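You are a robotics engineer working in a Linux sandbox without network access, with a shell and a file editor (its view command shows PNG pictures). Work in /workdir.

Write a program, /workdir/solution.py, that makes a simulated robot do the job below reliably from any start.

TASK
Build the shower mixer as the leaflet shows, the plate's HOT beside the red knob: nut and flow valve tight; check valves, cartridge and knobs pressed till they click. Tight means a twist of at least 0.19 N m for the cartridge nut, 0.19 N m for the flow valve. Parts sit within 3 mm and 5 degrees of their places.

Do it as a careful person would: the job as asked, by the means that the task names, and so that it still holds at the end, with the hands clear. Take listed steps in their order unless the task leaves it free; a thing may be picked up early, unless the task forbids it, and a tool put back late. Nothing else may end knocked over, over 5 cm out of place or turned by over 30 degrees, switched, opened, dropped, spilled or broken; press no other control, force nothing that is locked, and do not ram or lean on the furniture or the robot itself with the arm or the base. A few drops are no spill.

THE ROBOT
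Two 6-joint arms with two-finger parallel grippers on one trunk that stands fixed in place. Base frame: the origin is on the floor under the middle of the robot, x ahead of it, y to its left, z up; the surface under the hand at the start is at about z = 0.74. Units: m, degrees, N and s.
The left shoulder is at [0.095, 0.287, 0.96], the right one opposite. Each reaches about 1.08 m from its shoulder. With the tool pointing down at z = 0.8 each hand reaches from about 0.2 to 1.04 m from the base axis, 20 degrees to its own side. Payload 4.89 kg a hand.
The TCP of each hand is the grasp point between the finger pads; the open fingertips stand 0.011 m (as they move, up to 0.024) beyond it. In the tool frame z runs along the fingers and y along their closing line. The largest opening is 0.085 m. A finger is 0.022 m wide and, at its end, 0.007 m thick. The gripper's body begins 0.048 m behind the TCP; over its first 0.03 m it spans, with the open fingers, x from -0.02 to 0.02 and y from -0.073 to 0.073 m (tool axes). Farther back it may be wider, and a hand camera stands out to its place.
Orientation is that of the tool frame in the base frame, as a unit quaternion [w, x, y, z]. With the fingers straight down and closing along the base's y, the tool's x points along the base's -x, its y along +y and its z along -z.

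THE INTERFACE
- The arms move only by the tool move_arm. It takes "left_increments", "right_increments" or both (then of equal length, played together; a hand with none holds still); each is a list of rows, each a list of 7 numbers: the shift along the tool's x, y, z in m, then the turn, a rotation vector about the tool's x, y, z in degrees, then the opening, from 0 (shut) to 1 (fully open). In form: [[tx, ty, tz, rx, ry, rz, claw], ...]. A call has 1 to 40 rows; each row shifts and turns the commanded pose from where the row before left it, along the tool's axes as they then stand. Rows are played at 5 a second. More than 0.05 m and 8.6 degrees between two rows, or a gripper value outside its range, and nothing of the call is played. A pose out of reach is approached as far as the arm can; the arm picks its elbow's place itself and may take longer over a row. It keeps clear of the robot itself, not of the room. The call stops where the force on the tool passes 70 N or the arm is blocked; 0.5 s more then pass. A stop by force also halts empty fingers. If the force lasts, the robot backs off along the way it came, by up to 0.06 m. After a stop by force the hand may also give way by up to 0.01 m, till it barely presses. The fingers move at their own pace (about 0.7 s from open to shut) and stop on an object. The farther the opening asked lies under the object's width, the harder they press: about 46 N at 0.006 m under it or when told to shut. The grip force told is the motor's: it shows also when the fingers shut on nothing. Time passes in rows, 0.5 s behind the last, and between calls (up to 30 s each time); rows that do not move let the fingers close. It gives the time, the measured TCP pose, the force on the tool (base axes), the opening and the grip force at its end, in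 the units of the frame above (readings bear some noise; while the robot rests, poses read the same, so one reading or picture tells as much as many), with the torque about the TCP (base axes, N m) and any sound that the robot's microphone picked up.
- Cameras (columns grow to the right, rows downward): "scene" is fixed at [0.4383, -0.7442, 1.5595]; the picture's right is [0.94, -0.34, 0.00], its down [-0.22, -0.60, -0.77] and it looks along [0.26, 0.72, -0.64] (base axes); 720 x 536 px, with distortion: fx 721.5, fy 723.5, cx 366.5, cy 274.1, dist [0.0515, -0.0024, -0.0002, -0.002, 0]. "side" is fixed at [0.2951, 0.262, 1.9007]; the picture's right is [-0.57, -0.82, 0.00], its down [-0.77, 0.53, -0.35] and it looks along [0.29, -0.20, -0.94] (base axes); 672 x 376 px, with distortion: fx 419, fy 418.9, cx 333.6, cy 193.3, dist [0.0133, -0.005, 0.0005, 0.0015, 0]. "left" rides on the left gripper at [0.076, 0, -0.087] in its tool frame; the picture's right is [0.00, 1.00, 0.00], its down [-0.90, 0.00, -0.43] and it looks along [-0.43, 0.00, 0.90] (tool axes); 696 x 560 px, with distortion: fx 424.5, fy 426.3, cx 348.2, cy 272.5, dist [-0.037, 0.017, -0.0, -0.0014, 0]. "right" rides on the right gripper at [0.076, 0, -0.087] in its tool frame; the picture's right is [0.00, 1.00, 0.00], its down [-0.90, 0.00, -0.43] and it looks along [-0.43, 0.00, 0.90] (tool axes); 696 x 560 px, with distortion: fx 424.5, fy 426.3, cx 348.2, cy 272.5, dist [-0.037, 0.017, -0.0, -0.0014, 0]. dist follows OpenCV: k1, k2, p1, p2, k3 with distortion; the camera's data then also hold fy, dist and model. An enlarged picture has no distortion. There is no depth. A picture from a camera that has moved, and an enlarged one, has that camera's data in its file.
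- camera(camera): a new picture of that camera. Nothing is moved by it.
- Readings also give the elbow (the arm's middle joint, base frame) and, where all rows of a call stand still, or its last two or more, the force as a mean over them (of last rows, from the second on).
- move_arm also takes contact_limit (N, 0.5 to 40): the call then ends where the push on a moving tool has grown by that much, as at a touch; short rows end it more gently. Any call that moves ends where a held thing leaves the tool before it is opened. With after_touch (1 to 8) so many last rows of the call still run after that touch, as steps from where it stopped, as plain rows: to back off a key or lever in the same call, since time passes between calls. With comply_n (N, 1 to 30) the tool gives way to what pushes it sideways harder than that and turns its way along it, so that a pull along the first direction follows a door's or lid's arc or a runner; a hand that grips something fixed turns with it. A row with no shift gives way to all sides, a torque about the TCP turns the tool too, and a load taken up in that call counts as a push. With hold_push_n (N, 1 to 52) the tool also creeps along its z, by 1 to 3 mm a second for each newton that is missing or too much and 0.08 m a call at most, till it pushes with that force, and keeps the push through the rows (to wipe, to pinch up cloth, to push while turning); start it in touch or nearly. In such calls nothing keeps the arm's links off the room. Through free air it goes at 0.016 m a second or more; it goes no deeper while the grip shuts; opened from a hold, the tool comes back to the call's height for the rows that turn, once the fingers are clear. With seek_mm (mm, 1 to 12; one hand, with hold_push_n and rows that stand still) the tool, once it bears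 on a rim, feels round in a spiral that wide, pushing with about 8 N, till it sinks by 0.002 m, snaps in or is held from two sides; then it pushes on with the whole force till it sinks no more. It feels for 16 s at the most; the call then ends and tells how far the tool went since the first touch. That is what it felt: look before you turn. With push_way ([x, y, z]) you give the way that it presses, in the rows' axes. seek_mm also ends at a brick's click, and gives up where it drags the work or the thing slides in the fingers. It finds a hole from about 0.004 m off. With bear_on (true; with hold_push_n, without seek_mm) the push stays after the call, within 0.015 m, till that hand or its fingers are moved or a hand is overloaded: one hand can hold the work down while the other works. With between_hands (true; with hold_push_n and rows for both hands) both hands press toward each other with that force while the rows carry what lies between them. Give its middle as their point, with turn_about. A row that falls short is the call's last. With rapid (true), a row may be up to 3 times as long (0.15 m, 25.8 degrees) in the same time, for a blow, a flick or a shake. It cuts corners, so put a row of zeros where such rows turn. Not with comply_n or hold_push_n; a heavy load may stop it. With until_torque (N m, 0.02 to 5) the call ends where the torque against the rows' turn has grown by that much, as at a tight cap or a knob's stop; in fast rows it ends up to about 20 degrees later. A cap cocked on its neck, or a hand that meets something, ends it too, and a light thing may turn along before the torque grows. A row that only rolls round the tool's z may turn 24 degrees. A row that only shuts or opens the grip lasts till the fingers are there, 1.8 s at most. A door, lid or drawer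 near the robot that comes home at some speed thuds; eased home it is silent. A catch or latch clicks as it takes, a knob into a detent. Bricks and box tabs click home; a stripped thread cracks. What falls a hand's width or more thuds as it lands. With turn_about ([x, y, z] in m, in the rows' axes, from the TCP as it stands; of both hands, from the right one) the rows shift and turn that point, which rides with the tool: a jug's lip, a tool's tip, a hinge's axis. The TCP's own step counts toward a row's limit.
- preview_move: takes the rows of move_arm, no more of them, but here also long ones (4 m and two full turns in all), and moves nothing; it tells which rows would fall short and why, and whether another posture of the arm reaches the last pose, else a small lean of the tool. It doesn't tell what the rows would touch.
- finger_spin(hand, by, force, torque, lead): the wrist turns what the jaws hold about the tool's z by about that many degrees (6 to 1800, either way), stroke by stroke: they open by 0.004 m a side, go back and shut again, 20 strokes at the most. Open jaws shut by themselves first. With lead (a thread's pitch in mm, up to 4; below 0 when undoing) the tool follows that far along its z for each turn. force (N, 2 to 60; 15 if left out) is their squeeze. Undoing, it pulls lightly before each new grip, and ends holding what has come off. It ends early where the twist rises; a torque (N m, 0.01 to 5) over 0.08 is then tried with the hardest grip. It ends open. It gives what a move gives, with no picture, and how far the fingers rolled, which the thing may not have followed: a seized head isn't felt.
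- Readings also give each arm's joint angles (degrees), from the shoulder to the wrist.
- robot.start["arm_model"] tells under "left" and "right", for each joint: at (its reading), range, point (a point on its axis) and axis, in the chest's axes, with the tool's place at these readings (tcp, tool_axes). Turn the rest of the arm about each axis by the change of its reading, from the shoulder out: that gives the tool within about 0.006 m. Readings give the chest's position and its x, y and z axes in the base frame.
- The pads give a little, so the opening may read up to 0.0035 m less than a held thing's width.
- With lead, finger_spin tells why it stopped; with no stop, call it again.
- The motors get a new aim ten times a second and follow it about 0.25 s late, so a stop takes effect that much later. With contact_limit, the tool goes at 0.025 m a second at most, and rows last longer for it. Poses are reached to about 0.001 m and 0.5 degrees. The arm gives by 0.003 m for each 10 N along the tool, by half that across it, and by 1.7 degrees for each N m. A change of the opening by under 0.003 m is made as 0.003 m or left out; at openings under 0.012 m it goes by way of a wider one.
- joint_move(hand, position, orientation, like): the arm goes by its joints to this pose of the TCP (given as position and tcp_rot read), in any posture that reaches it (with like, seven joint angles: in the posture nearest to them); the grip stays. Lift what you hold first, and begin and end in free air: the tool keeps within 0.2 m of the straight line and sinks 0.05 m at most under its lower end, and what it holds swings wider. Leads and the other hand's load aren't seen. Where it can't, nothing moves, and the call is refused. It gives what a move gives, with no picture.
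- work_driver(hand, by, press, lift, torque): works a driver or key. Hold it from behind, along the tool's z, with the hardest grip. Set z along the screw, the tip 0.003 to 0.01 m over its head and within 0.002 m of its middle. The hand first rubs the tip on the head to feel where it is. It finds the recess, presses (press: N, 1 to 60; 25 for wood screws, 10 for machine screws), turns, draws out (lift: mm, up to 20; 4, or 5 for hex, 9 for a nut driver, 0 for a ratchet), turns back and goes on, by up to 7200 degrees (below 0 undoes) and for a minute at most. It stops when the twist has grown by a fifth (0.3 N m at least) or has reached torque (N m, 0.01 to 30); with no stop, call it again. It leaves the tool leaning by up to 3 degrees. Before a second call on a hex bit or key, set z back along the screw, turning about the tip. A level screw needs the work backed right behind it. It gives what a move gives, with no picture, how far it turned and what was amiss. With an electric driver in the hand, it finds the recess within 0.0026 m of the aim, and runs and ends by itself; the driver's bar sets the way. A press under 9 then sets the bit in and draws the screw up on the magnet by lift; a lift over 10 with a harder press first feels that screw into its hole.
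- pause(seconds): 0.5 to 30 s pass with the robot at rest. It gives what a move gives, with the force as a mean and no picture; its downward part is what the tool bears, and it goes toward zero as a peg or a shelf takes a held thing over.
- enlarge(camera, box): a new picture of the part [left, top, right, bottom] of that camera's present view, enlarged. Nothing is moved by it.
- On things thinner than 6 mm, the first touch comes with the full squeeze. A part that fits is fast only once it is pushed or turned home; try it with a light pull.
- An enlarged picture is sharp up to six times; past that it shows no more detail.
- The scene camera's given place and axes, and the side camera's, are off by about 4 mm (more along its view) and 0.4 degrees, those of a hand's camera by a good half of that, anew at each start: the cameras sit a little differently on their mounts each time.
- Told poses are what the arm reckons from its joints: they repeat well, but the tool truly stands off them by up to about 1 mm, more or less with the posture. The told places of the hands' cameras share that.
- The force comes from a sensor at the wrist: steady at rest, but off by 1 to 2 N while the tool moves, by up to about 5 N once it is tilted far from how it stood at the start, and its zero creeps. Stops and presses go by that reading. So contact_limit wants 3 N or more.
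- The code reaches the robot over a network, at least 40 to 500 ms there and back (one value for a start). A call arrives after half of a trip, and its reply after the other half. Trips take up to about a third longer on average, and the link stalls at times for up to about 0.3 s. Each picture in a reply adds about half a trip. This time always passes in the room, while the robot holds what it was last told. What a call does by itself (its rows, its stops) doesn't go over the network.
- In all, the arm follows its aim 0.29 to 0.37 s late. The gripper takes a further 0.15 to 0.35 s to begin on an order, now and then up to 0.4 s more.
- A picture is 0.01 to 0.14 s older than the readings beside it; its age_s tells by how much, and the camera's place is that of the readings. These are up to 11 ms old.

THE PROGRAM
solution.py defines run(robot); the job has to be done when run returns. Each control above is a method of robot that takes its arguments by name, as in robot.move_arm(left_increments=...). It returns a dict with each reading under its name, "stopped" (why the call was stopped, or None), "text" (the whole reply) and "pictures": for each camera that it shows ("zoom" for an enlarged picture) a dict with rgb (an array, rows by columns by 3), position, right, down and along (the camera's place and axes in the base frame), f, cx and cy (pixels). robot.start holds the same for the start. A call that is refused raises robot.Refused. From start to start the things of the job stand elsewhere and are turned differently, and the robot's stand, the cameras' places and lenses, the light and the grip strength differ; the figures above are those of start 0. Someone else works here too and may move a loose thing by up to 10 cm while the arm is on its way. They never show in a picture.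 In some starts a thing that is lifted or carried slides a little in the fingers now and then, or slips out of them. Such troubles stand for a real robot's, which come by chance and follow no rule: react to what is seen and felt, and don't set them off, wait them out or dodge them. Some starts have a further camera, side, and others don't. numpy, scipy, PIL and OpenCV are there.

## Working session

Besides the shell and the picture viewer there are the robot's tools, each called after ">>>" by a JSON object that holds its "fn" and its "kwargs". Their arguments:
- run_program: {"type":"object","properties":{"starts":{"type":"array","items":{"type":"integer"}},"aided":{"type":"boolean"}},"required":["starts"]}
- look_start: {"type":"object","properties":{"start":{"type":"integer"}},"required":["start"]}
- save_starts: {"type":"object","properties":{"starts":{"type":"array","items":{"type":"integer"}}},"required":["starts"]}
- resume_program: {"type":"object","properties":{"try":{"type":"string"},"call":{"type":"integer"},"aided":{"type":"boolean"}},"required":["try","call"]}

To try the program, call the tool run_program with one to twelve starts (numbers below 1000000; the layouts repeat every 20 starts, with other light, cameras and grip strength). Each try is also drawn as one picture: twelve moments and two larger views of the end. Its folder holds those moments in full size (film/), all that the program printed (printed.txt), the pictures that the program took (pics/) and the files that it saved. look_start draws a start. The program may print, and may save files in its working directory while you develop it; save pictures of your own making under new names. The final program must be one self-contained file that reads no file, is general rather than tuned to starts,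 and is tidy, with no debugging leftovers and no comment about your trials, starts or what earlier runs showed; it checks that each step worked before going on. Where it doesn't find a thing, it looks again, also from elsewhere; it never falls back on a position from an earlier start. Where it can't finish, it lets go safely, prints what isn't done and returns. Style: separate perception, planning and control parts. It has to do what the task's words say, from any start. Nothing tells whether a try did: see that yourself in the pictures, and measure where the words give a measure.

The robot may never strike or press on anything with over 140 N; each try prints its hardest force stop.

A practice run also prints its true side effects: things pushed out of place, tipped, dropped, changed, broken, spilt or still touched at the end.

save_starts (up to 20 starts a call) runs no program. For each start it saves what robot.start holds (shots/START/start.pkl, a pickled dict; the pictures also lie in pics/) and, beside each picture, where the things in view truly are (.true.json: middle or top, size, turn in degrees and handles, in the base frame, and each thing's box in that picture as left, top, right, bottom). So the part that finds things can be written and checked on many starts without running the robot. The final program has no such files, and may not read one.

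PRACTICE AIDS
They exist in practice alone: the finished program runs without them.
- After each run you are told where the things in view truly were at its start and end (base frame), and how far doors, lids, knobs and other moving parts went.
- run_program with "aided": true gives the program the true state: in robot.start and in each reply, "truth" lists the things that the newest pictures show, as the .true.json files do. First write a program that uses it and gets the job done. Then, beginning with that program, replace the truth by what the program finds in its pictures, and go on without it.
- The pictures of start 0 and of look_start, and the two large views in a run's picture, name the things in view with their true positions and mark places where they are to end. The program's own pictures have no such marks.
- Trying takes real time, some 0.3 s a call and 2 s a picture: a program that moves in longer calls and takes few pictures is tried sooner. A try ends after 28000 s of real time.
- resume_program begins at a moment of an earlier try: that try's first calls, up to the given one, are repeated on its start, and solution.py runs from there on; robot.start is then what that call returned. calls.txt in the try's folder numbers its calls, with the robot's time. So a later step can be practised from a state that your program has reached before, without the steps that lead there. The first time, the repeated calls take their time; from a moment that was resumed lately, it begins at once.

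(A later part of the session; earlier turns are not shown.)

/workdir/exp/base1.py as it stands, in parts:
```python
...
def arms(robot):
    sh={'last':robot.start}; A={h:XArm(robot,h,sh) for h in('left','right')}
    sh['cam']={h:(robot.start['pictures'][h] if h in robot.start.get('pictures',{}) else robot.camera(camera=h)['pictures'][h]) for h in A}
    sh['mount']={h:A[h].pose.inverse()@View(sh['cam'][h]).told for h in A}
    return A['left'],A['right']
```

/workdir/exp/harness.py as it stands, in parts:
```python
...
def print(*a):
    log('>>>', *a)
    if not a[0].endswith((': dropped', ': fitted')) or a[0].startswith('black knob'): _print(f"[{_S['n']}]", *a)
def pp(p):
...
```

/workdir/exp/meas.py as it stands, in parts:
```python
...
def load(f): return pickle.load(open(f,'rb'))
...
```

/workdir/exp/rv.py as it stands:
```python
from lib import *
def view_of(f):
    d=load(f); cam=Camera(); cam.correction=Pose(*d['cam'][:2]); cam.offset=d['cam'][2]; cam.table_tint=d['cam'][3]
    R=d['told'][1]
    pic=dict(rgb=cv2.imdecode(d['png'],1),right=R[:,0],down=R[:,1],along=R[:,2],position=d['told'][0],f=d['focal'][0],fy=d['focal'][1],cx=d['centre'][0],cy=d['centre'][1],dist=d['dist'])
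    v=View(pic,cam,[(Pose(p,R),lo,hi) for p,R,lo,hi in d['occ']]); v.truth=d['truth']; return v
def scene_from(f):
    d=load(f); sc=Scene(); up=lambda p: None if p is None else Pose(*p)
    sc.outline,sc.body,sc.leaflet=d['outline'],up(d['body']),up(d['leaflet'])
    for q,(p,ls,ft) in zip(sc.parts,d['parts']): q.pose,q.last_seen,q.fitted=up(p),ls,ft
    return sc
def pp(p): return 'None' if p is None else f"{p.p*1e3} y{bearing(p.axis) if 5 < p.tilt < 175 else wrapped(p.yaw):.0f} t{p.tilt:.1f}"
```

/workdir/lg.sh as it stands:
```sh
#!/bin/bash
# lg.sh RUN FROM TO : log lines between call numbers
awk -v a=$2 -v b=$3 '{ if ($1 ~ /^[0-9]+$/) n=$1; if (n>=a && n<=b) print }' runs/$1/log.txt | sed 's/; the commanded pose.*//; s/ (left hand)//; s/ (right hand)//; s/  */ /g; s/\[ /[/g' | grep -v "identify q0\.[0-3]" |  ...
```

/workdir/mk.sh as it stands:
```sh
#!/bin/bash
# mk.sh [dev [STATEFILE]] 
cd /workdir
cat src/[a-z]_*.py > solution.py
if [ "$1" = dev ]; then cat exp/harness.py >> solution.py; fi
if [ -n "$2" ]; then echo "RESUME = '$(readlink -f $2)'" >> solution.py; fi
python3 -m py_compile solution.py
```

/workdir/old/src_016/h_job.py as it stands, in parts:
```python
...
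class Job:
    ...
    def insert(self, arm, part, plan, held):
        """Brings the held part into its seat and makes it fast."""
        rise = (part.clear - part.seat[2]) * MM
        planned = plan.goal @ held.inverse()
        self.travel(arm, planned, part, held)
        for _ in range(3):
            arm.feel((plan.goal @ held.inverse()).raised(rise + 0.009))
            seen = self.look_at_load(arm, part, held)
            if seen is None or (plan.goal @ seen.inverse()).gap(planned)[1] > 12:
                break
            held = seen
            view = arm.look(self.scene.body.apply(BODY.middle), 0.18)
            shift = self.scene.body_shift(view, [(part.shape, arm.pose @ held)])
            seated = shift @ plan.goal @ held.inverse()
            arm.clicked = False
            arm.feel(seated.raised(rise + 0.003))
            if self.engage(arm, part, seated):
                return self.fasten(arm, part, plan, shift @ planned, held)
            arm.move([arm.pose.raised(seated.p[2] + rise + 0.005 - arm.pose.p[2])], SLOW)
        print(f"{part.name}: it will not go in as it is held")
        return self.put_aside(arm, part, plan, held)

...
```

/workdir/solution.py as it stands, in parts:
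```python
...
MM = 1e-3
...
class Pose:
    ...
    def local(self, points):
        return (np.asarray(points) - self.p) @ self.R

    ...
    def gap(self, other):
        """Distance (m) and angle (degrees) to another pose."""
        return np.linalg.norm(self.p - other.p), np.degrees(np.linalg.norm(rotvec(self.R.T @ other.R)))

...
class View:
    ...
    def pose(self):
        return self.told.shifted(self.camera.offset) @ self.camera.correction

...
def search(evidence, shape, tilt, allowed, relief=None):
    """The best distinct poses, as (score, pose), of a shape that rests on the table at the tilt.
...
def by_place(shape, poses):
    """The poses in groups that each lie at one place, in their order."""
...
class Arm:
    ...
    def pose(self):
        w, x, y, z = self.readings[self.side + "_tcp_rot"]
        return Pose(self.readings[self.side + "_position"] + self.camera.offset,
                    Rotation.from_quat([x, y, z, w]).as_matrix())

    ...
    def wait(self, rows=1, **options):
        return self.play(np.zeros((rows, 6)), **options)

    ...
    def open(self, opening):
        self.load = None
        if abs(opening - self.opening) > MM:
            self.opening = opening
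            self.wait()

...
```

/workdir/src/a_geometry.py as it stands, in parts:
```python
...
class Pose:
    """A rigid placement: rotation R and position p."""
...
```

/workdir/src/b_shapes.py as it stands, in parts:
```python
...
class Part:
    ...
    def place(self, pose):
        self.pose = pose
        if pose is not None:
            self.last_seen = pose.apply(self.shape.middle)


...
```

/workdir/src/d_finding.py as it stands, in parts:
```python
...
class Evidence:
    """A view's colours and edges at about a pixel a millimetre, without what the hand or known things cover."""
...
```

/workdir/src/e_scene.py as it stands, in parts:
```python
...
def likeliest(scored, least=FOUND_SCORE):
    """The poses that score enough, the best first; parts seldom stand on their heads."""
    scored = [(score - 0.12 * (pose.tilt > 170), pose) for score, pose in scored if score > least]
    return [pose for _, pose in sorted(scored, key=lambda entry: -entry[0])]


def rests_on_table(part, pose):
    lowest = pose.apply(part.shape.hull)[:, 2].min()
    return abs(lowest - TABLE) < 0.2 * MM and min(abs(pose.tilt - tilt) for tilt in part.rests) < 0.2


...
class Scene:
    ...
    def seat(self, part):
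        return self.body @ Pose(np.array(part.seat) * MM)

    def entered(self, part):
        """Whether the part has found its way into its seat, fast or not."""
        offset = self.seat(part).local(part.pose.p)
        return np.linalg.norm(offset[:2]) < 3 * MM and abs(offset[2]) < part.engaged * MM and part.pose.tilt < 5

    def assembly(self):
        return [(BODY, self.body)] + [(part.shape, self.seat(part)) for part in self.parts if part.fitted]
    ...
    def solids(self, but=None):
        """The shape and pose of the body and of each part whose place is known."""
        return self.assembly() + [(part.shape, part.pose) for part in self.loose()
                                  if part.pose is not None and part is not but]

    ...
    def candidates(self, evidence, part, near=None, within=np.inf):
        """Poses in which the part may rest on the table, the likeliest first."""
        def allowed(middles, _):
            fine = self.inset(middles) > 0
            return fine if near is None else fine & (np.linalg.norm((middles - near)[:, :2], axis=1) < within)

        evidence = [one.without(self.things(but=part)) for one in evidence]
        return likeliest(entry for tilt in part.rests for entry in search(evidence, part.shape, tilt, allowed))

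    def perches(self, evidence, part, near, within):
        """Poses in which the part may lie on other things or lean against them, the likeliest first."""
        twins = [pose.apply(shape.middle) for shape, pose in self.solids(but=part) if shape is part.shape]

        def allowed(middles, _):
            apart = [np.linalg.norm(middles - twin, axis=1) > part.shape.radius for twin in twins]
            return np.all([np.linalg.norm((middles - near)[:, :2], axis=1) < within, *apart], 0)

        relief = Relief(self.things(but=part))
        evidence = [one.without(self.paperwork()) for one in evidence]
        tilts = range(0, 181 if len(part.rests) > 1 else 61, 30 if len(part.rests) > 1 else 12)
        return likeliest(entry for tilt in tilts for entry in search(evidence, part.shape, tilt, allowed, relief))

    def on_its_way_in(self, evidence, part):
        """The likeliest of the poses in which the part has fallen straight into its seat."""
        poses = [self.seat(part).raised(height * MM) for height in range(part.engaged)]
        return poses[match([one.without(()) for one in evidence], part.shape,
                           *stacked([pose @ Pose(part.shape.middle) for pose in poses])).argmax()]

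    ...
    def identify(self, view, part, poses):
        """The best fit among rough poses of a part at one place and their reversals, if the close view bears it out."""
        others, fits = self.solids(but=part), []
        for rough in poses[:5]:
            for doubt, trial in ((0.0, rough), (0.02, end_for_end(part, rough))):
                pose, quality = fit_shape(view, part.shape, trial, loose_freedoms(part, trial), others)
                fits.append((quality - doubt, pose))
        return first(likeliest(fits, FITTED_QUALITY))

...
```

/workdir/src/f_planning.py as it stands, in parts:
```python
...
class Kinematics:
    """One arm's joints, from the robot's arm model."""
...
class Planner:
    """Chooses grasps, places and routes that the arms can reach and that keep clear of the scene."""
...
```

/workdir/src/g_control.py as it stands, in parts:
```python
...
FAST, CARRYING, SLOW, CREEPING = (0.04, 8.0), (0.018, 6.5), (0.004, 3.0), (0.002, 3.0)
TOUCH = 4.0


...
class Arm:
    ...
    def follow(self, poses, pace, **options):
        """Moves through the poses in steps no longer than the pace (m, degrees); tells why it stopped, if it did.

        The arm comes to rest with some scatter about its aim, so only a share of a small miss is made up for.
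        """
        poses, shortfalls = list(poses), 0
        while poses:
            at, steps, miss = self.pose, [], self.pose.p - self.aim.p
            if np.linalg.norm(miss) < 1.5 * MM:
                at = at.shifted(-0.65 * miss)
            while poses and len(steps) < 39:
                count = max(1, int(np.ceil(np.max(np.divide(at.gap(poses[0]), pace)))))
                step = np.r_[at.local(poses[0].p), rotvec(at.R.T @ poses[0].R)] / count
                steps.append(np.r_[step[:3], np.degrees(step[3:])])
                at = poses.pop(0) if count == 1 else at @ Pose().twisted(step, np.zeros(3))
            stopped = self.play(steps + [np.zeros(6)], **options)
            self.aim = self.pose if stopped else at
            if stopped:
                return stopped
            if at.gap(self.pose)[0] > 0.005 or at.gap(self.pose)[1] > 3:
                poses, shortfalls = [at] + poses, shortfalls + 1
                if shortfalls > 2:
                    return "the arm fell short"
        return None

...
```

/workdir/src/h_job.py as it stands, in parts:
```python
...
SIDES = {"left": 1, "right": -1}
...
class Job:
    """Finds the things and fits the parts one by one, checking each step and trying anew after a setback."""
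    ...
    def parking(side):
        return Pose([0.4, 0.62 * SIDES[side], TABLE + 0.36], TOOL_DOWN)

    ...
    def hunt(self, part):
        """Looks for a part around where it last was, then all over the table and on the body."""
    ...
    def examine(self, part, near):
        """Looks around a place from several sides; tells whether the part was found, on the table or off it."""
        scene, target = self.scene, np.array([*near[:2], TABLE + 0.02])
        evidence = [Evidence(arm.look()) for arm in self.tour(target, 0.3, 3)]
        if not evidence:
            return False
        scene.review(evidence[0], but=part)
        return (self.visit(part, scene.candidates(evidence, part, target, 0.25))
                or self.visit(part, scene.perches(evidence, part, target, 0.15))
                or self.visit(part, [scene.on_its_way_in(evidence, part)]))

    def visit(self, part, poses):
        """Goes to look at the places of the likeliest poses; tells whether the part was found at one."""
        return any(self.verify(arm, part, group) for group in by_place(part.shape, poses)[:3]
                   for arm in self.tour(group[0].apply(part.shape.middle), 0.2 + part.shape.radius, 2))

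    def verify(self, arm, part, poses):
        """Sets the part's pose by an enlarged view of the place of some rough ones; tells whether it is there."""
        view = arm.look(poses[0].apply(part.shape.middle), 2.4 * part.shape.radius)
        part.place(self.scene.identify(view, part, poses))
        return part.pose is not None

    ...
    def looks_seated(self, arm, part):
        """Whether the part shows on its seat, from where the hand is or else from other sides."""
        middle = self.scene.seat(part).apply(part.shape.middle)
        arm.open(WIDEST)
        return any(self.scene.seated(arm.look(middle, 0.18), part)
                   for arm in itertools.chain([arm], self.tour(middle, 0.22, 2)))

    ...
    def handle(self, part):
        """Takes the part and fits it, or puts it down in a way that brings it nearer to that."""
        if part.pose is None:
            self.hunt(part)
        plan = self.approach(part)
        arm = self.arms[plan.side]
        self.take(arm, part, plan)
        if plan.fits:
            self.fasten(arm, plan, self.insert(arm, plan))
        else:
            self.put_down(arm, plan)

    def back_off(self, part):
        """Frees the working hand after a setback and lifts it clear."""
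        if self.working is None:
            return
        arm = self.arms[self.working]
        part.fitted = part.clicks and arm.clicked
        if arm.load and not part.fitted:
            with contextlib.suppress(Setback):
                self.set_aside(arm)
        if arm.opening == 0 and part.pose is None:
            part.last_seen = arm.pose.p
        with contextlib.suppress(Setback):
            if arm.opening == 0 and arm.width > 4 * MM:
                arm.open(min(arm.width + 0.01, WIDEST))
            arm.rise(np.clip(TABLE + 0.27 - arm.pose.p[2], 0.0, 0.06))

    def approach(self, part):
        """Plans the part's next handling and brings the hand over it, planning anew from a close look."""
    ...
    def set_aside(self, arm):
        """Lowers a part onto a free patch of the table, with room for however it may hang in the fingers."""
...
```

View /workdir/tmp/m1.png

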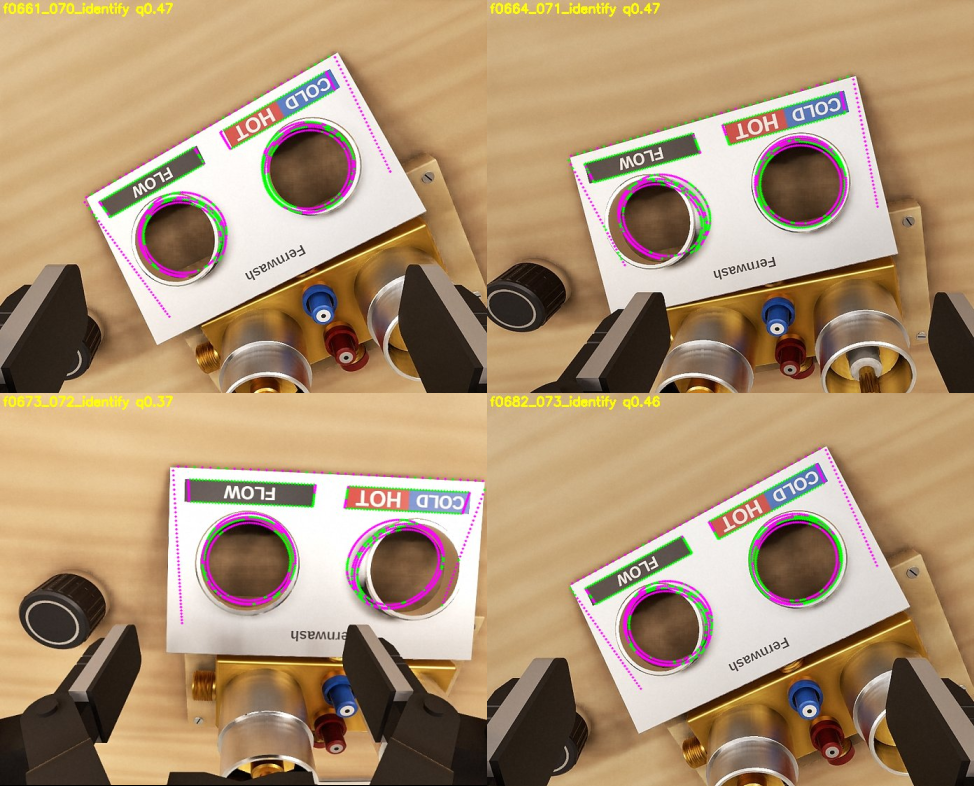

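```bash
cd /workdir && cat > exp/sub.py <<'EOF'
def sub(f, a, b):
    f='/workdir/src/'+f if not f.startswith('/') else f
    s=open(f).read(); assert s.count(a)==1, (f, a, s.count(a)); open(f,'w').write(s.replace(a,b))
EOF
cd exp && python3 - <<'EOF'
from sub import sub
f='e_scene.py'
sub(f,'''def rests_on_table(part, pose):''','''def shortlist(shape, scored):
    """The few likeliest poses at each of the few likeliest places."""
    return [pose for group in by_place(shape, likeliest(scored))[:3] for pose in group[:5]]


def rests_on_table(part, pose):''')
sub(f,'''        return likeliest(entry for tilt in part.rests for entry in search(evidence, part.shape, tilt, allowed))
''','''        found = [entry for tilt in part.rests for entry in search(evidence, part.shape, tilt, allowed)]
        return shortlist(part.shape, found)
''')
sub(f,'''        return likeliest(entry for tilt in tilts for entry in search(evidence, part.shape, tilt, allowed, relief))
''','''        found = [entry for tilt in tilts for entry in search(evidence, part.shape, tilt, allowed, relief)]
        return shortlist(part.shape, found)
''')
sub(f,'''        for rough in poses[:5]:
''','''        for rough in poses:
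''')
sub(f,"fits.append((quality - doubt, pose))","fits.append((quality - doubt - (0.0 if rests_on_table(part, rough) else perch_doubt), pose))")
sub(f,'''        others, fits = self.solids(but=part), []
''','''        others, fits = self.solids(but=part), []
        perch_doubt = 0.1 * any(rests_on_table(part, rough) for rough in poses)
''')
f='h_job.py'
sub(f,'''        return (self.visit(part, scene.candidates(evidence, part, target, 0.25))
                or self.visit(part, scene.perches(evidence, part, target, 0.15))
                or self.visit(part, [scene.on_its_way_in(evidence, part)]))
''','''        return self.visit(part, [*scene.candidates(evidence, part, target, 0.25),
                                 *scene.perches(evidence, part, target, 0.15), scene.on_its_way_in(evidence, part)])
''')
sub(f,'''        """Goes to look at the places of the likeliest poses; tells whether the part was found at one."""
        return any(self.verify(arm, part, group) for group in by_place(part.shape, poses)[:3]
''','''        """Goes to look at the places of some rough poses, in their order; tells whether the part was found at one."""
        return any(self.verify(arm, part, group) for group in by_place(part.shape, poses)
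''')
EOF
cd ..; ./mk.sh dev runs/020_start16/exam0652.pkl && echo "DROPS = 2" >> solution.py; head -5 runs/020_start16/calls.txt; wc -l runs/020_start16/calls.txt; ./lg.sh 018_start2 420 445 200 | grep -v "travel<tour"
```

```text
1 2.7 s move_arm
2 7.4 s move_arm
3 9.2 s move_arm
4 9.4 s camera
5 11.9 s move_arm
806 runs/020_start16/calls.txt
421 1398s r travel<approach<handle incr=9 p[768.3 -17. 923.3] y10 t0 F[-0.6 0.5 0. ] w85.3 
 fit f0423_070_identify q0.85 [760.1 31. 813.8] y10 t0.3 moved[0.3 0.3 0.1] 0.1deg truth cover plate d[-0.9 -1. -4.2] y-80.0 t0 85 69
 plan cover plate at [760.1 31. 813.8] y10 t0.3: right cost0.8 fits=True grip58.8 grasp [768.7 -16.2 837.4] y10 t0 goal [760.1 31.2 814. ] y9 t0.0 cpu0.3
424 1402s r wait<open<take incr=1 p[768.4 -17. 923.5] y10 t0 F[-0.5 0.7 -0.1] w73.2 
425 1404s r take<handle<fit incr=2 p[769.3 -16.9 923.6] y10 t1 F[-0.7 1.1 -0.2] w73.2 
426 1410s r feel<take<handle incr=23 limi=4.0 p[768.7 -16.7 838. ] y10 t1 F[-0.5 0.6 -0.1] w73.2 
427 1412s r wait<open<grasp incr=1 p[768.8 -16.5 838.2] y10 t0 F[0.1 0.4 0. ] w58.7 
428 1414s r wait<grasp<take incr=2 p[768.8 -16.6 838.2] y10 t0 F[-0.6 0.3 0.1] w58.7 
429 1416s r travel<insert<handle incr=6 p[768. -16.7 904.1] y10 t0 F[-0.3 0.4 -0.8] w33.3 @ 5: the held thing left the tool
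>>> cover plate: it slid in the fingers
430 1422s r travel<set_aside<back_off incr=25 p[567.8 32.3 845.1] y10 t0 F[-0.2 0.3 -0.5] w0.0 
431 1424s r rise<back_off<fit incr=5 p[567.8 32.1 905.2] y10 t0 F[-0.5 0.6 -0.5] w0.0 
 fit f0440_071_identify q0.54 [710.9 6. 846.6] y-175 t129.7 moved[-1.4 -0.5 0.5] 5.3deg truth cover plate d[-52.4 -26.2 23.6] y-81.0 t0 54 54 34 31 37 36 30 31 30 30
 EXAMINE 431 cover plate near [567.7 32.9 845.7] -> [710.9 6. 846.6] y-175 t129.7 table=False cpu7
 plan cover plate at [710.9 6. 846.6] y-175 t129.7: None cpu0.0
>>> cover plate: no grasp is free
441 1457s r rise<back_off<fit incr=5 p[623.4 -51.7 1075. ] y33 t15 F[0. 0.4 -1.2] w85.3 
```

```bash
cd /workdir/exp && python3 - <<'EOF'
from sub import sub
f='e_scene.py'
sub(f,'''        def allowed(middles, _):
            apart = [np.linalg.norm(middles - twin, axis=1) > part.shape.radius for twin in twins]
            return np.all([np.linalg.norm((middles - near)[:, :2], axis=1) < within, *apart], 0)
''','''        def allowed(middles, rotations):
            apart = [np.linalg.norm(middles - twin, axis=1) > part.shape.radius for twin in twins]
            right_way_up = (rotations[:, 2, 2] > 0.3) | (len(part.rests) > 1)
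            return np.all([np.linalg.norm((middles - near)[:, :2], axis=1) < within, right_way_up, *apart], 0)
''')
sub(f,'''        offset = self.seat(part).local(part.pose.p)
        return np.linalg.norm(offset[:2]) < 3 * MM and abs(offset[2]) < part.engaged * MM and part.pose.tilt < 5
''','''        offset = self.seat(part).local(part.pose.p)
        angle = part.pose.gap(self.seat(part))[1] if part.symmetry == 360 else part.pose.tilt
        return np.linalg.norm(offset[:2]) < 3 * MM and abs(offset[2]) < part.engaged * MM and angle < 5
''')
f='h_job.py'
sub(f,'''            self.hunt(part)
        plan = self.approach(part)
''','''            self.hunt(part)
            if not (part.clicks or part.lead) and self.scene.entered(part):
                part.fitted = self.looks_seated(self.arms[self.working], part)
                return
        plan = self.approach(part)
''')
sub(f,'''        if arm.load and not part.fitted:
            with contextlib.suppress(Setback):
                self.set_aside(arm)
''','''        for _ in range(3):
            with contextlib.suppress(Setback):
                if arm.load and not part.fitted:
                    arm.wait(4)
                    self.set_aside(arm)
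                break
''')
EOF
cd ..; ./mk.sh dev runs/020_start16/exam0652.pkl && echo "DROPS = 2" >> solution.py
```

```text
(no output)
```

>>> {"fn": "resume_program", "kwargs": {"try": "020_start16", "call": 652, "aided": true}}

```text
start 16: the program ran to its end; ended at 2160 s after 282 calls; force stops 1, the hardest at 70 N; side effects: none; picture: runs/021_start16/film.png
truly, at the start (base frame, m): trim sleeve middle [0.593, 0.166, 0.769], turned 106.0 degrees; trim sleeve middle [0.784, 0.389, 0.769], turned 86.0 degrees; cover plate middle [0.955, -0.028, 0.747], turned -72.0 degrees; red check valve middle [0.628, 0.335, 0.747], turned -175.0 degrees; blue check valve middle [0.683, 0.079, 0.747], turned -67.0 degrees; thermostat cartridge middle [0.68, 0.391, 0.753], turned -104.0 degrees; cartridge nut middle [0.73, 0.561, 0.751], turned 5.0 degrees; flow valve middle [0.841, -0.005, 0.773], turned -80.0 degrees; temperature knob middle [0.801, 0.493, 0.757], turned 39.0 degrees; flow knob middle [0.77, 0.013, 0.757], turned -44.0 degrees
truly, at the end (base frame, m): 
[667] cover plate: it is not where it was
[690] cover plate: the arm fell short
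[717] cover plate: the arm fell short
[754] cover plate: it is not where it was
[785] cover plate: it is not where it was
[815] cover plate: it is not where it was
[846] cover plate: it is not where it was
[876] cover plate: it is not where it was
[906] cover plate: it is not where it was
[932] giving up, since the cover plate could not be fitted; not fitted: cover plate, red knob, black knob
```

```bash
cd /workdir && ./lg.sh 021_start16 652 700 220 | cut -c1-200; grep -n "70 N\|force" runs/021_start16/log.txt | head; ls runs/021_start16/f0* | head
```

```text
653 1530s l travel<tour<examine incr=2 p[706.7 216.7 1017.3] y-70 t4 F[0.3 -0.6 0.1] w0.0 
654 1532s l travel<tour<examine incr=7 p[725.3 235.3 1009.6] y-22 t0 F[0.2 -0.5 0.6] w0.0 
655 1535s l travel<tour<examine incr=5 p[691. 245. 969.2] y-15 t6 F[0.1 -0.6 0.5] w85.3 
657 1540s l travel<tour<examine incr=16 p[666.1 111.7 899.5] y65 t30 F[0.2 0.4 -0.7] w85.3 
659 1547s l travel<tour<examine incr=29 p[737.5 371.4 893.8] y-95 t30 F[0.4 -1.9 0.4] w85.3 
661 1558s l travel<tour<visit incr=15 p[738.6 178.4 1001.5] y-20 t14 F[0.7 -0.3 -0.3] w85.3 
663 1564s l travel<tour<visit incr=16 p[843.1 181.7 1026. ] y-100 t6 F[-0.2 0. -0.1] w85.3 
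 fit f0664_002_identify q0.40 [807.2 202.4 813.2] y7 t3.4 moved[8.2 4.6 -2.8] 3.4deg 19 19 16 16 40 35
 EXAMINE 652 cover plate near [725.2 235.2 959.7] -> [807.2 202.4 813.2] y7 t3.4 table=False cpu12
 plan cover plate at [807.2 202.4 813.2] y7 t3.4: left cost0.6 fits=True grip58.8 grasp [800.5 249.4 838. ] y22 t3 goal [798.8 197.7 814. ] y7 t0.0 cpu0.4
665 1573s l travel<approach<handle incr=23 p[800.2 248.9 918.1] y22 t3 F[0.6 -0.4 0.8] w85.3 
>>> cover plate: it is not where it was
668 1576s l rise<back_off<fit incr=5 p[800.6 248.7 978.1] y21 t3 F[0.6 -0.4 0. ] w85.3 
669 1579s l travel<tour<examine incr=9 p[773.2 212.6 952.6] y-16 t5 F[0.3 -0.1 0.7] w85.3 
671 1584s l travel<tour<examine incr=16 p[746.8 79. 898.7] y64 t29 F[-0.1 0. -0.6] w85.3 
673 1591s l travel<tour<examine incr=29 p[820.6 338.3 895.2] y-96 t30 F[0.5 -1.8 0.8] w85.3 
675 1601s l travel<tour<visit incr=19 p[848.2 94.3 881.4] y-23 t29 F[1.6 -0.9 -0.6] w85.3 
 fit f0676_004_identify q0.50 [895.3 0.4 740. ] y110 t0.0 moved[-0.7 -1.6 0. ] 0.2deg 38 38 50 47
 EXAMINE 668 cover plate near [807. 202.3 816.2] -> [895.3 0.4 740. ] y110 t0.0 table=True cpu8
 plan cover plate at [895.3 0.4 740. ] y110 t0.0: left cost2.2 fits=True grip58.8 grasp [850.1 -15.7 763.7] y110 t0 goal [798.8 197.7 814. ] y7 t0.0 cpu0.3
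677 1609s l travel<approach<handle incr=25 p[850.4 -15.3 840.4] y110 t0 F[0. -0.2 0.6] w85.3 
 fit f0679_005_identify q0.84 [955.2 -28.7 740. ] y18 t0.0 moved[0.3 -0.1 0. ] 0.2deg 37 38 84 73 54 54
 plan cover plate at [955.2 -28.7 740. ] y18 t0.0: left cost9.0 fits=False grip58.8 grasp [942.3 16.7 765.8] y-12 t20 goal [620. 110. 740.] y10 t0.0 cpu0.4
680 1618s l travel<approach<handle incr=23 p[942.7 16.9 840.5] y-12 t20 F[0.9 -0.8 -0.3] w85.3 
 fit f0682_006_identify q0.85 [955. -28.8 740. ] y18 t0.0 moved[0. 0.2 0. ] 0.1deg 85 74 85 74
 plan cover plate at [955. -28.8 740. ] y18 t0.0: left cost9.0 fits=False grip58.8 grasp [942.1 16.6 765.8] y-12 t20 goal [620. 110. 740.] y10 t0.0 cpu0.3
683 1622s l wait<open<take incr=1 p[942.7 16.9 840.6] y-12 t20 F[0.8 -0.5 0.1] w73.2 
684 1623s l take<handle<fit incr=2 p[942.1 16.4 840.9] y-12 t20 F[1.2 -0.5 0. ] w73.2 
685 1628s l feel<take<handle incr=20 limi=4.0 p[943.1 16.8 766.4] y-13 t20 F[1. -0.5 0.2] w73.2 
686 1630s l wait<open<grasp incr=1 p[942.9 16.8 766.4] y-13 t20 F[0.6 -0.8 -0.3] w58.4 
687 1631s l wait<grasp<take incr=2 p[943. 16.9 766.4] y-13 t20 F[1.5 -0.5 0. ] w58.4 
688 1638s l travel<put_down<handle incr=30 p[616.1 153.2 815.3] y-20 t21 F[5. -4.7 19.2] w58.0 
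689 1639s l travel<put_down<handle incr=2 p[615.6 154.5 814.7] y-20 t21 F[8.2 -8.6 40. ] w58.0 
690 1640s l travel<put_down<handle incr=2 p[615.7 155. 814.4] y-20 t21 F[10.1 -10.2 60.6] w58.0 
>>> cover plate: the arm fell short
691 1642s l wait<back_off<fit incr=4 p[615.8 155.3 814.4] y-20 t21 F[9.8 -10.9 60.4] w58.0 
692 1644s l travel<set_aside<back_off incr=4 p[608.8 159.9 815.3] y-20 t19 F[2.8 -1.2 5.7] w58.0 
693 1645s l travel<set_aside<back_off incr=3 p[613.5 156.5 836.6] y-20 t20 F[1.3 -0.8 -2. ] w58.0 
694 1648s l feel<set_aside<back_off incr=26 limi=4.0 p[614.2 156.7 815.1] y-20 t20 F[1. -0.2 -1.1] w58.0 @ 8: touch
695 1649s l feel<set_aside<back_off incr=20 limi=4.0 p[614.2 156.2 814.7] y-20 t20 F[0.8 -0.7 -1.6] w58.0 @ 3: touch
696 1650s l wait<open<back_off incr=1 p[614.3 156.4 815. ] y-20 t20 F[1. -0.6 0.1] w68.7 
697 1652s l rise<back_off<fit incr=5 p[613.9 156.7 875.1] y-20 t20 F[0.9 -0.9 -0.8] w68.7 
698 1653s l travel<tour<examine incr=2 p[613.1 157. 887.3] y-20 t20 F[0.9 -1. -0.7] w68.7 
699 1656s l travel<tour<examine incr=8 p[582. 170.8 947.7] y-25 t5 F[0.2 -0.6 0.2] w85.3 
73:718 1705s l wait<back_off<fit incr=4 p[613.9 158.9 814.3] y-21 t1 F[-0.3  0.1  2.7] w58.4 @ 3 (left hand): the force on the tool passed its limit at 70 N (the readings are from after the stop); the co 
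runs/021_start16/f0662_001_identify.jpg
runs/021_start16/f0664_002_identify.jpg
runs/021_start16/f0667_003_identify.jpg
runs/021_start16/f0676_004_identify.jpg
runs/021_start16/f0679_005_identify.jpg
runs/021_start16/f0682_006_identify.jpg
runs/021_start16/f0706_007_identify.jpg
runs/021_start16/f0709_008_identify.jpg
runs/021_start16/f0732_009_identify.jpg
runs/021_start16/f0735_010_identify.jpg
```

View /workdir/runs/021_start16/film.png

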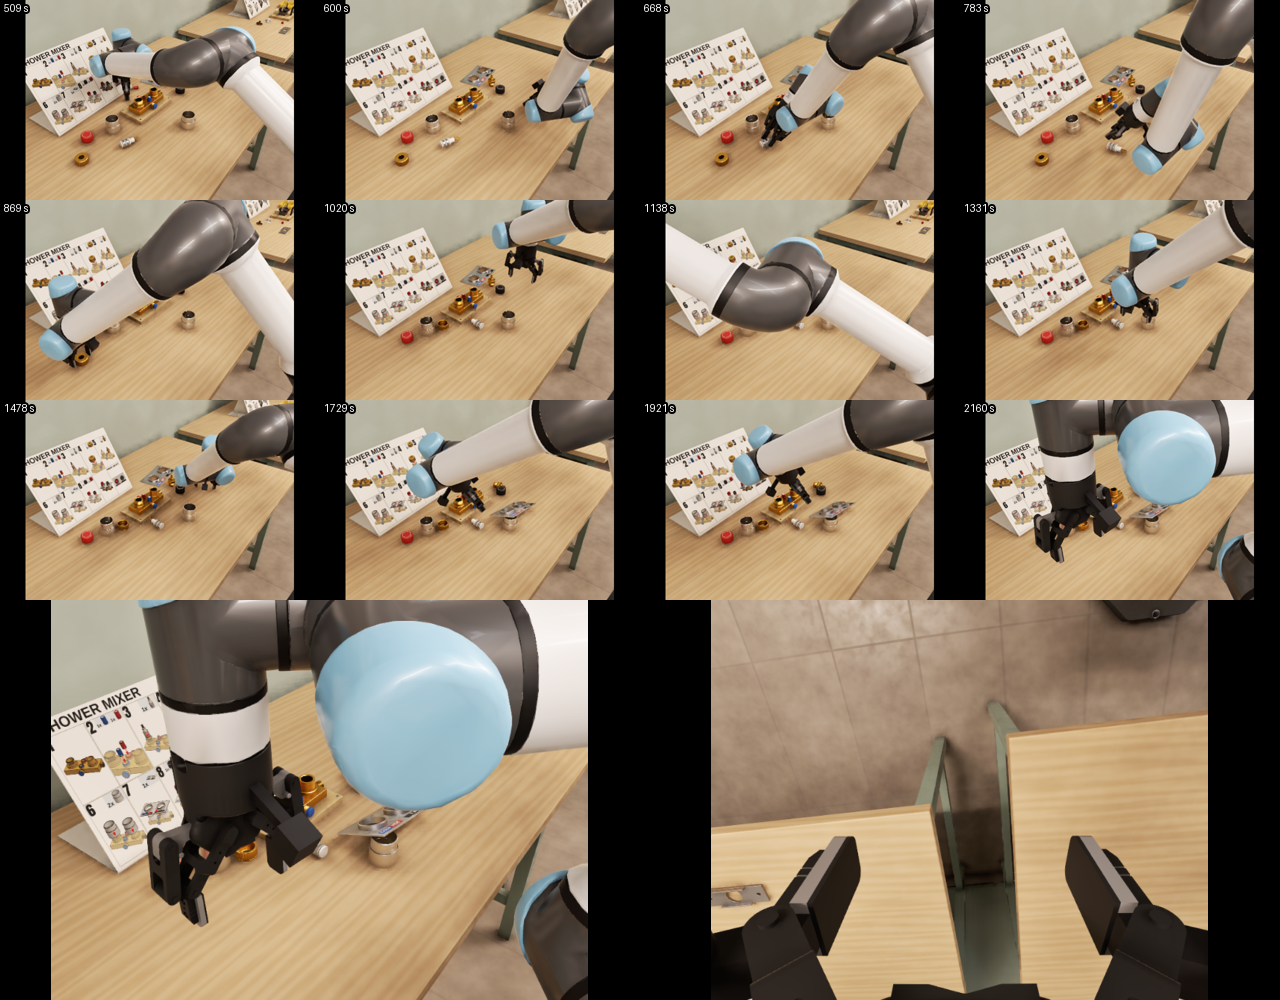

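```bash
cd /workdir/exp && python3 - <<'EOF'
from sub import sub
f='g_control.py'
sub(f,'''        poses, shortfalls = list(poses), 0
''','''        poses, shortfalls, force = list(poses), 0, self.force
''')
sub(f,'''                count = max(1, int(np.ceil(np.max(np.divide(at.gap(poses[0]), pace)))))
''','''                sinking = (at.p[2] - poses[0].p[2]) / LOWERING if self.load else 0
                count = int(np.ceil(max(1, sinking, *np.divide(at.gap(poses[0]), pace))))
''')
sub(f,'''                if shortfalls > 2:
                    return "the arm fell short"
''','''                if np.linalg.norm(self.force) > np.linalg.norm(force) + 2 * TOUCH:
                    return "the hand met something"
                if shortfalls > 2:
                    return "the arm fell short"
''')
sub(f,'''TOUCH = 4.0
''','''LOWERING = 0.009
TOUCH = 4.0
''')
EOF
cat > t5.py <<'EOF'
from rv import *
d='../runs/020_start16/'
for n in (652,674,695):
    sc=scene_from(d+f'exam{n:04d}.pkl'); q=sc.parts[7]
    fs=[f for f in sorted(glob.glob(d+'v*.pkl')) if int(f[-8:-4])>n][:4]
    V=[view_of(f) for f in fs]; E=[Evidence(v) for v in V[:3]]
    target=np.array([*q.last_seen[:2],.76])
    poses=[*sc.candidates(E,q,target,.25),*sc.perches(E,q,target,.15),sc.on_its_way_in(E,q)]
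    G=by_place(q.shape,poses); print([[round(p.tilt) for p in g] for g in G])
    t=time.time(); r=sc.identify(V[3],q,G[0]); print(pp(r),time.time()-t, [ (t['centre'],t['tilt']) for t in V[3].truth if 'plate' in t['name']])
    st=load(d+f'exam{n:04d}.pkl')['start']; chest=Pose(st['chest position'],np.array(st['chest axes']).T)
    pl=Planner(sc,{h:Kinematics(st['arm_model'][h],chest) for h in SIDES}); q.place(r)
    p=pl.plan(q,{h:Job.parking(h) for h in SIDES},lambda p:0); print(p and (p.side,p.cost,p.fits,pp(p.grasp),pp(p.goal)))
EOF
python3 t5.py
```

```text
[[0, 23, 27, 20, 22], [65, 0]]
[713.49 171.37 761.84] y-171 t22.9 3.976321220397949 [([0.711, 0.172, 0.768], 23)]
('left', np.float64(7.099999999999998), False, '[696.67 217.25 783.67] y9 t157.1', '[620. 110. 740.] y10 t0.0')
[[0, 25, 18, 27, 26, 21], [0]]
[710.31 171.99 761.56] y-173 t22.3 4.6496217250823975 [([0.708, 0.172, 0.767], 22)]
('left', np.float64(7.099999999999998), False, '[695.18 218.42 783.48] y7 t157.7', '[620. 110. 740.] y10 t0.0')
[[0, 20, 22, 20, 26, 22], [0]]
[710.29 171.98 761.27] y-172 t22.3 4.381103038787842 [([0.708, 0.172, 0.767], 22)]
('left', np.float64(7.099999999999998), False, '[695.05 218.36 783.21] y8 t157.7', '[620. 110. 740.] y10 t0.0')
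```

```bash
cd /workdir && ./mk.sh dev && echo "DROPS = 3" >> solution.py && sed -i "s/if not a\[0\].endswith((': dropped', ': fitted')) or/if not (a[0].endswith((': dropped', ': fitted')) or a[0].startswith('TEST')) or/" exp/harness.py solution.py && df -h . | tail -1
```

```text
/dev/vda        252G  4.5G   77G   6% /
```

>>> {"fn": "run_program", "kwargs": {"starts": [20,21,24,25,26,27], "aided": true}}

```text
start 20: the program ran to its end; ended at 1182 s after 422 calls; force stops 0; side effects: none; picture: runs/022_start20/film.png
truly, at the start (base frame, m): trim sleeve middle [0.782, 0.252, 0.769], turned -114.0 degrees; trim sleeve middle [0.657, 0.442, 0.769], turned -180.0 degrees; cover plate middle [0.829, -0.212, 0.747], turned -132.0 degrees; red check valve middle [0.591, 0.142, 0.747], turned -107.0 degrees; blue check valve middle [0.651, -0.146, 0.747], turned -56.0 degrees; thermostat cartridge middle [0.496, 0.061, 0.753], turned 178.0 degrees; cartridge nut middle [0.408, 0.338, 0.751], turned 2.0 degrees; flow valve middle [0.642, -0.044, 0.759], turned -140.0 degrees; temperature knob middle [0.762, 0.339, 0.757], turned 78.0 degrees; flow knob middle [0.767, -0.024, 0.757], turned 172.0 degrees
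truly, at the end (base frame, m): trim sleeve middle [0.782, 0.252, 0.769], turned -114.0 degrees; trim sleeve middle [0.657, 0.442, 0.769], turned -180.0 degrees; cover plate middle [0.829, -0.212, 0.747], turned -132.0 degrees; red check valve middle [0.304, 0.227, 0.747], turned -17.0 degrees; blue check valve middle [0.678, 0.12, 0.792], turned -94.0 degrees; thermostat cartridge middle [0.496, 0.061, 0.753], turned 178.0 degrees; cartridge nut middle [0.408, 0.338, 0.751], turned 2.0 degrees; flow valve middle [0.642, -0.044, 0.759], turned -140.0 degrees; temperature knob middle [0.762, 0.339, 0.757], turned 78.0 degrees; flow knob middle [0.767, -0.024, 0.757], turned 172.0 degrees
[47] blue check valve: the fingers closed to 0 mm instead of 13 mm
[186] red check valve: it is not where it was
[210] red check valve: the fingers closed to 0 mm instead of 13 mm
[232] red check valve: it is not where it was
[253] red check valve: it is not where it was
[277] red check valve: the fingers closed to 0 mm instead of 13 mm
[293] red check valve: it is not where it was
[302] red check valve: no grasp is free
[317] red check valve: it is not where it was
[328] red check valve: no grasp is free
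[349] red check valve: it is not where it was
[364] red check valve: it is not where it was
[375] red check valve: no grasp is free
[386] red check valve: no grasp is free
[397] red check valve: no grasp is free
[408] red check valve: no grasp is free
[419] red check valve: no grasp is free
[420] giving up, since the red check valve could not be fitted; not fitted: red check valve, cartridge, cartridge nut, flow valve, cartridge's sleeve, flow valve's sleeve, cover plate, red knob, black knob

start 21: the program ran to its end; ended at 2153 s after 696 calls; force stops 0; side effects: sm heat knob on the floor; picture: runs/022_start21/film.png
truly, at the start (base frame, m): trim sleeve middle [0.69, -0.075, 0.769], turned -68.0 degrees; trim sleeve middle [0.548, -0.004, 0.769], turned 117.0 degrees; cover plate middle [0.961, -0.541, 0.747], turned 7.0 degrees; red check valve middle [0.796, 0.094, 0.747], turned 108.0 degrees; blue check valve middle [0.655, -0.219, 0.747], turned 120.0 degrees; thermostat cartridge middle [0.924, -0.244, 0.753], turned -72.0 degrees; cartridge nut middle [0.733, 0.096, 0.751], turned -135.0 degrees; flow valve middle [0.824, -0.366, 0.759], turned 97.0 degrees; temperature knob middle [0.903, -0.026, 0.757], turned 139.0 degrees; flow knob middle [0.622, -0.305, 0.757], turned -118.0 degrees
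truly, at the end (base frame, m): trim sleeve middle [0.817, -0.112, 0.809], turned -62.0 degrees; trim sleeve middle [0.802, -0.207, 0.809], turned 137.0 degrees; cover plate middle [0.81, -0.16, 0.821], turned -99.0 degrees; red check valve middle [0.826, -0.162, 0.792], turned 157.0 degrees; blue check valve middle [0.793, -0.157, 0.792], turned -88.0 degrees; thermostat cartridge middle [0.817, -0.112, 0.816], turned -176.0 degrees; cartridge nut middle [0.817, -0.112, 0.807], turned 153.0 degrees; flow valve middle [0.802, -0.207, 0.819], turned 148.0 degrees; temperature knob middle [0.73, 1.006, 0.017], turned -22.0 degrees; flow knob middle [0.622, -0.305, 0.757], turned -118.0 degrees
[494] red knob: no grasp is free
[511] red knob: it is not where it was
[530] red knob: the fingers closed to 10 mm instead of 44 mm
[549] red knob: it is not where it was
[563] red knob: it is not where it was
[580] red knob: it is not where it was
[594] red knob: it is not where it was
[613] red knob: it is not where it was
[627] red knob: no grasp is free
[644] red knob: it is not where it was
[658] red knob: it is not where it was
[675] red knob: it is not where it was
[689] red knob: the arm fell short
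[693] red knob: it is not where it was
[694] giving up, since the red knob could not be fitted; not fitted: red knob, black knob

start 24: the program ran to its end; ended at 1247 s after 396 calls; force stops 0; side effects: none; picture: runs/022_start24/film.png
truly, at the start (base frame, m): trim sleeve middle [0.956, 0.345, 0.769], turned 150.0 degrees; trim sleeve middle [0.649, 0.213, 0.769], turned 178.0 degrees; cover plate middle [0.897, -0.375, 0.747], turned -160.0 degrees; red check valve middle [0.631, 0.059, 0.747], turned 53.0 degrees; blue check valve middle [0.574, -0.149, 0.747], turned 16.0 degrees; thermostat cartridge middle [0.628, -0.081, 0.753], turned 109.0 degrees; cartridge nut middle [0.643, 0.312, 0.751], turned -43.0 degrees; flow valve middle [0.839, -0.177, 0.773], turned -94.0 degrees; temperature knob middle [0.923, 0.258, 0.757], turned 2.0 degrees; flow knob middle [0.718, -0.246, 0.757], turned -147.0 degrees
truly, at the end (base frame, m): trim sleeve middle [0.956, 0.345, 0.769], turned 150.0 degrees; trim sleeve middle [0.649, 0.213, 0.769], turned 178.0 degrees; cover plate middle [0.897, -0.375, 0.747], turned -160.0 degrees; red check valve middle [0.795, -0.003, 0.792], turned -47.0 degrees; blue check valve middle [0.761, -0.002, 0.792], turned 26.0 degrees; thermostat cartridge middle [0.78, 0.046, 0.816], turned -155.0 degrees; cartridge nut middle [0.779, 0.046, 0.807], turned -112.0 degrees; flow valve middle [0.776, -0.031, 0.826], turned -107.0 degrees; temperature knob middle [0.923, 0.258, 0.757], turned 2.0 degrees; flow knob middle [0.718, -0.246, 0.757], turned -147.0 degrees
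[226] cartridge nut: it is not where it was
[394] giving up, since the flow valve is nowhere in sight; not fitted: flow valve, cartridge's sleeve, flow valve's sleeve, cover plate, red knob, black knob

start 25: the program ran to its end; ended at 1074 s after 406 calls; force stops 0; side effects: sm cartridge on the floor; picture: runs/022_start25/film.png
truly, at the start (base frame, m): trim sleeve middle [0.648, 0.47, 0.769], turned -112.0 degrees; trim sleeve middle [0.434, 0.162, 0.769], turned 66.0 degrees; cover plate middle [0.771, -0.292, 0.747], turned 106.0 degrees; red check valve middle [0.532, 0.182, 0.747], turned -57.0 degrees; blue check valve middle [0.573, -0.164, 0.747], turned 166.0 degrees; thermostat cartridge middle [0.744, 0.033, 0.753], turned 81.0 degrees; cartridge nut middle [0.536, 0.309, 0.751], turned -178.0 degrees; flow valve middle [0.716, -0.138, 0.759], turned -173.0 degrees; temperature knob middle [0.657, 0.253, 0.757], turned -180.0 degrees; flow knob middle [0.548, -0.252, 0.757], turned -98.0 degrees
truly, at the end (base frame, m): trim sleeve middle [0.648, 0.47, 0.769], turned -112.0 degrees; trim sleeve middle [0.434, 0.162, 0.769], turned 66.0 degrees; cover plate middle [0.771, -0.292, 0.747], turned 106.0 degrees; red check valve middle [0.648, 0.01, 0.792], turned -102.0 degrees; blue check valve middle [0.614, 0.01, 0.792], turned -161.0 degrees; thermostat cartridge middle [0.27, -0.714, 0.013], turned 128.0 degrees; cartridge nut middle [0.536, 0.309, 0.751], turned -178.0 degrees; flow valve middle [0.716, -0.138, 0.759], turned -173.0 degrees; temperature knob middle [0.657, 0.253, 0.757], turned -180.0 degrees; flow knob middle [0.548, -0.252, 0.757], turned -98.0 degrees
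[111] red check valve: it slipped out of the fingers
[186] cartridge: it slipped out of the fingers
[242] cartridge: it is not where it was
[258] cartridge: it is not where it was
[270] cartridge: it is not where it was
[286] cartridge: it is not where it was
[298] cartridge: it is not where it was
[313] cartridge: it is not where it was
[325] cartridge: it is not where it was
[342] cartridge: the fingers closed to 0 mm instead of 26 mm
[355] cartridge: it is not where it was
[367] cartridge: it is not where it was
[379] cartridge: it is not where it was
[391] cartridge: it is not where it was
[403] cartridge: it is not where it was
[404] giving up, since the cartridge could not be fitted; not fitted: cartridge, cartridge nut, flow valve, cartridge's sleeve, flow valve's sleeve, cover plate, red knob, black knob

start 26: the program ran to its end; ended at 1785 s after 614 calls; force stops 0; side effects: none; picture: runs/022_start26/film.png
truly, at the start (base frame, m): trim sleeve middle [0.621, 0.431, 0.769], turned 10.0 degrees; trim sleeve middle [0.49, 0.598, 0.769], turned -108.0 degrees; cover plate middle [0.897, -0.095, 0.747], turned -109.0 degrees; red check valve middle [0.61, 0.283, 0.747], turned -91.0 degrees; blue check valve middle [0.667, 0.01, 0.747], turned -109.0 degrees; thermostat cartridge middle [0.574, 0.065, 0.753], turned -21.0 degrees; cartridge nut middle [0.51, 0.428, 0.751], turned -57.0 degrees; flow valve middle [0.736, 0.065, 0.759], turned 86.0 degrees; temperature knob middle [0.705, 0.401, 0.757], turned 53.0 degrees; flow knob middle [0.716, -0.104, 0.757], turned -102.0 degrees
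truly, at the end (base frame, m): trim sleeve middle [0.759, 0.15, 0.809], turned -7.0 degrees; trim sleeve middle [0.741, 0.245, 0.809], turned -145.0 degrees; cover plate middle [0.75, 0.197, 0.821], turned -79.0 degrees; red check valve middle [0.766, 0.2, 0.792], turned -111.0 degrees; blue check valve middle [0.733, 0.194, 0.792], turned 110.0 degrees; thermostat cartridge middle [0.741, 0.244, 0.816], turned 17.0 degrees; cartridge nut middle [0.741, 0.244, 0.807], turned -112.0 degrees; flow valve middle [0.758, 0.15, 0.819], turned 103.0 degrees; temperature knob middle [0.741, 0.244, 0.853], turned -40.0 degrees; flow knob middle [0.758, 0.15, 0.853], turned -84.0 degrees
[167] cartridge: the fingers closed to 0 mm instead of 26 mm
[224] cartridge nut: it slid in the fingers
[537] red knob: it slid in the fingers
[580] black knob: it slid in the fingers
[611] black knob: fitted

start 27: the program ran to its end; ended at 2239 s after 706 calls; force stops 0; side effects: none; picture: runs/022_start27/film.png
truly, at the start (base frame, m): trim sleeve middle [0.909, 0.189, 0.769], turned 162.0 degrees; trim sleeve middle [0.655, 0.432, 0.769], turned -28.0 degrees; cover plate middle [0.975, -0.229, 0.747], turned 97.0 degrees; red check valve middle [0.663, 0.216, 0.747], turned 48.0 degrees; blue check valve middle [0.637, 0.07, 0.747], turned -33.0 degrees; thermostat cartridge middle [0.89, 0.039, 0.753], turned -125.0 degrees; cartridge nut middle [0.543, 0.19, 0.751], turned 135.0 degrees; flow valve middle [0.839, -0.077, 0.759], turned -121.0 degrees; temperature knob middle [0.825, 0.365, 0.757], turned 152.0 degrees; flow knob middle [0.827, -0.22, 0.757], turned -79.0 degrees
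truly, at the end (base frame, m): trim sleeve middle [0.909, 0.189, 0.769], turned 162.0 degrees; trim sleeve middle [0.655, 0.432, 0.769], turned -28.0 degrees; cover plate middle [0.975, -0.229, 0.747], turned 97.0 degrees; red check valve middle [0.814, 0.09, 0.792], turned 66.0 degrees; blue check valve middle [0.78, 0.089, 0.792], turned -89.0 degrees; thermostat cartridge middle [0.796, 0.137, 0.816], turned 14.0 degrees; cartridge nut middle [0.548, 0.1, 0.751], turned -33.0 degrees; flow valve middle [0.839, -0.077, 0.759], turned -121.0 degrees; temperature knob middle [0.825, 0.365, 0.757], turned 152.0 degrees; flow knob middle [0.827, -0.22, 0.757], turned -79.0 degrees
[242] cartridge nut: it is not where it was
[256] cartridge nut: it is not where it was
[296] cartridge nut: it is not where it was
[336] cartridge nut: it is not where it was
[350] cartridge nut: it is not where it was
[364] cartridge nut: it is not where it was
[378] cartridge nut: it is not where it was
[418] cartridge nut: it is not where it was
[466] cartridge nut: it is not where it was
[516] cartridge nut: it is not where it was
[566] cartridge nut: it is not where it was
[618] cartridge nut: it is not where it was
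[676] cartridge nut: it is not where it was
[690] cartridge nut: it is not where it was
[704] cartridge nut: it is not where it was
[705] giving up, since the cartridge nut could not be fitted; not fitted: cartridge nut, flow valve, cartridge's sleeve, flow valve's sleeve, cover plate, red knob, black knob
```

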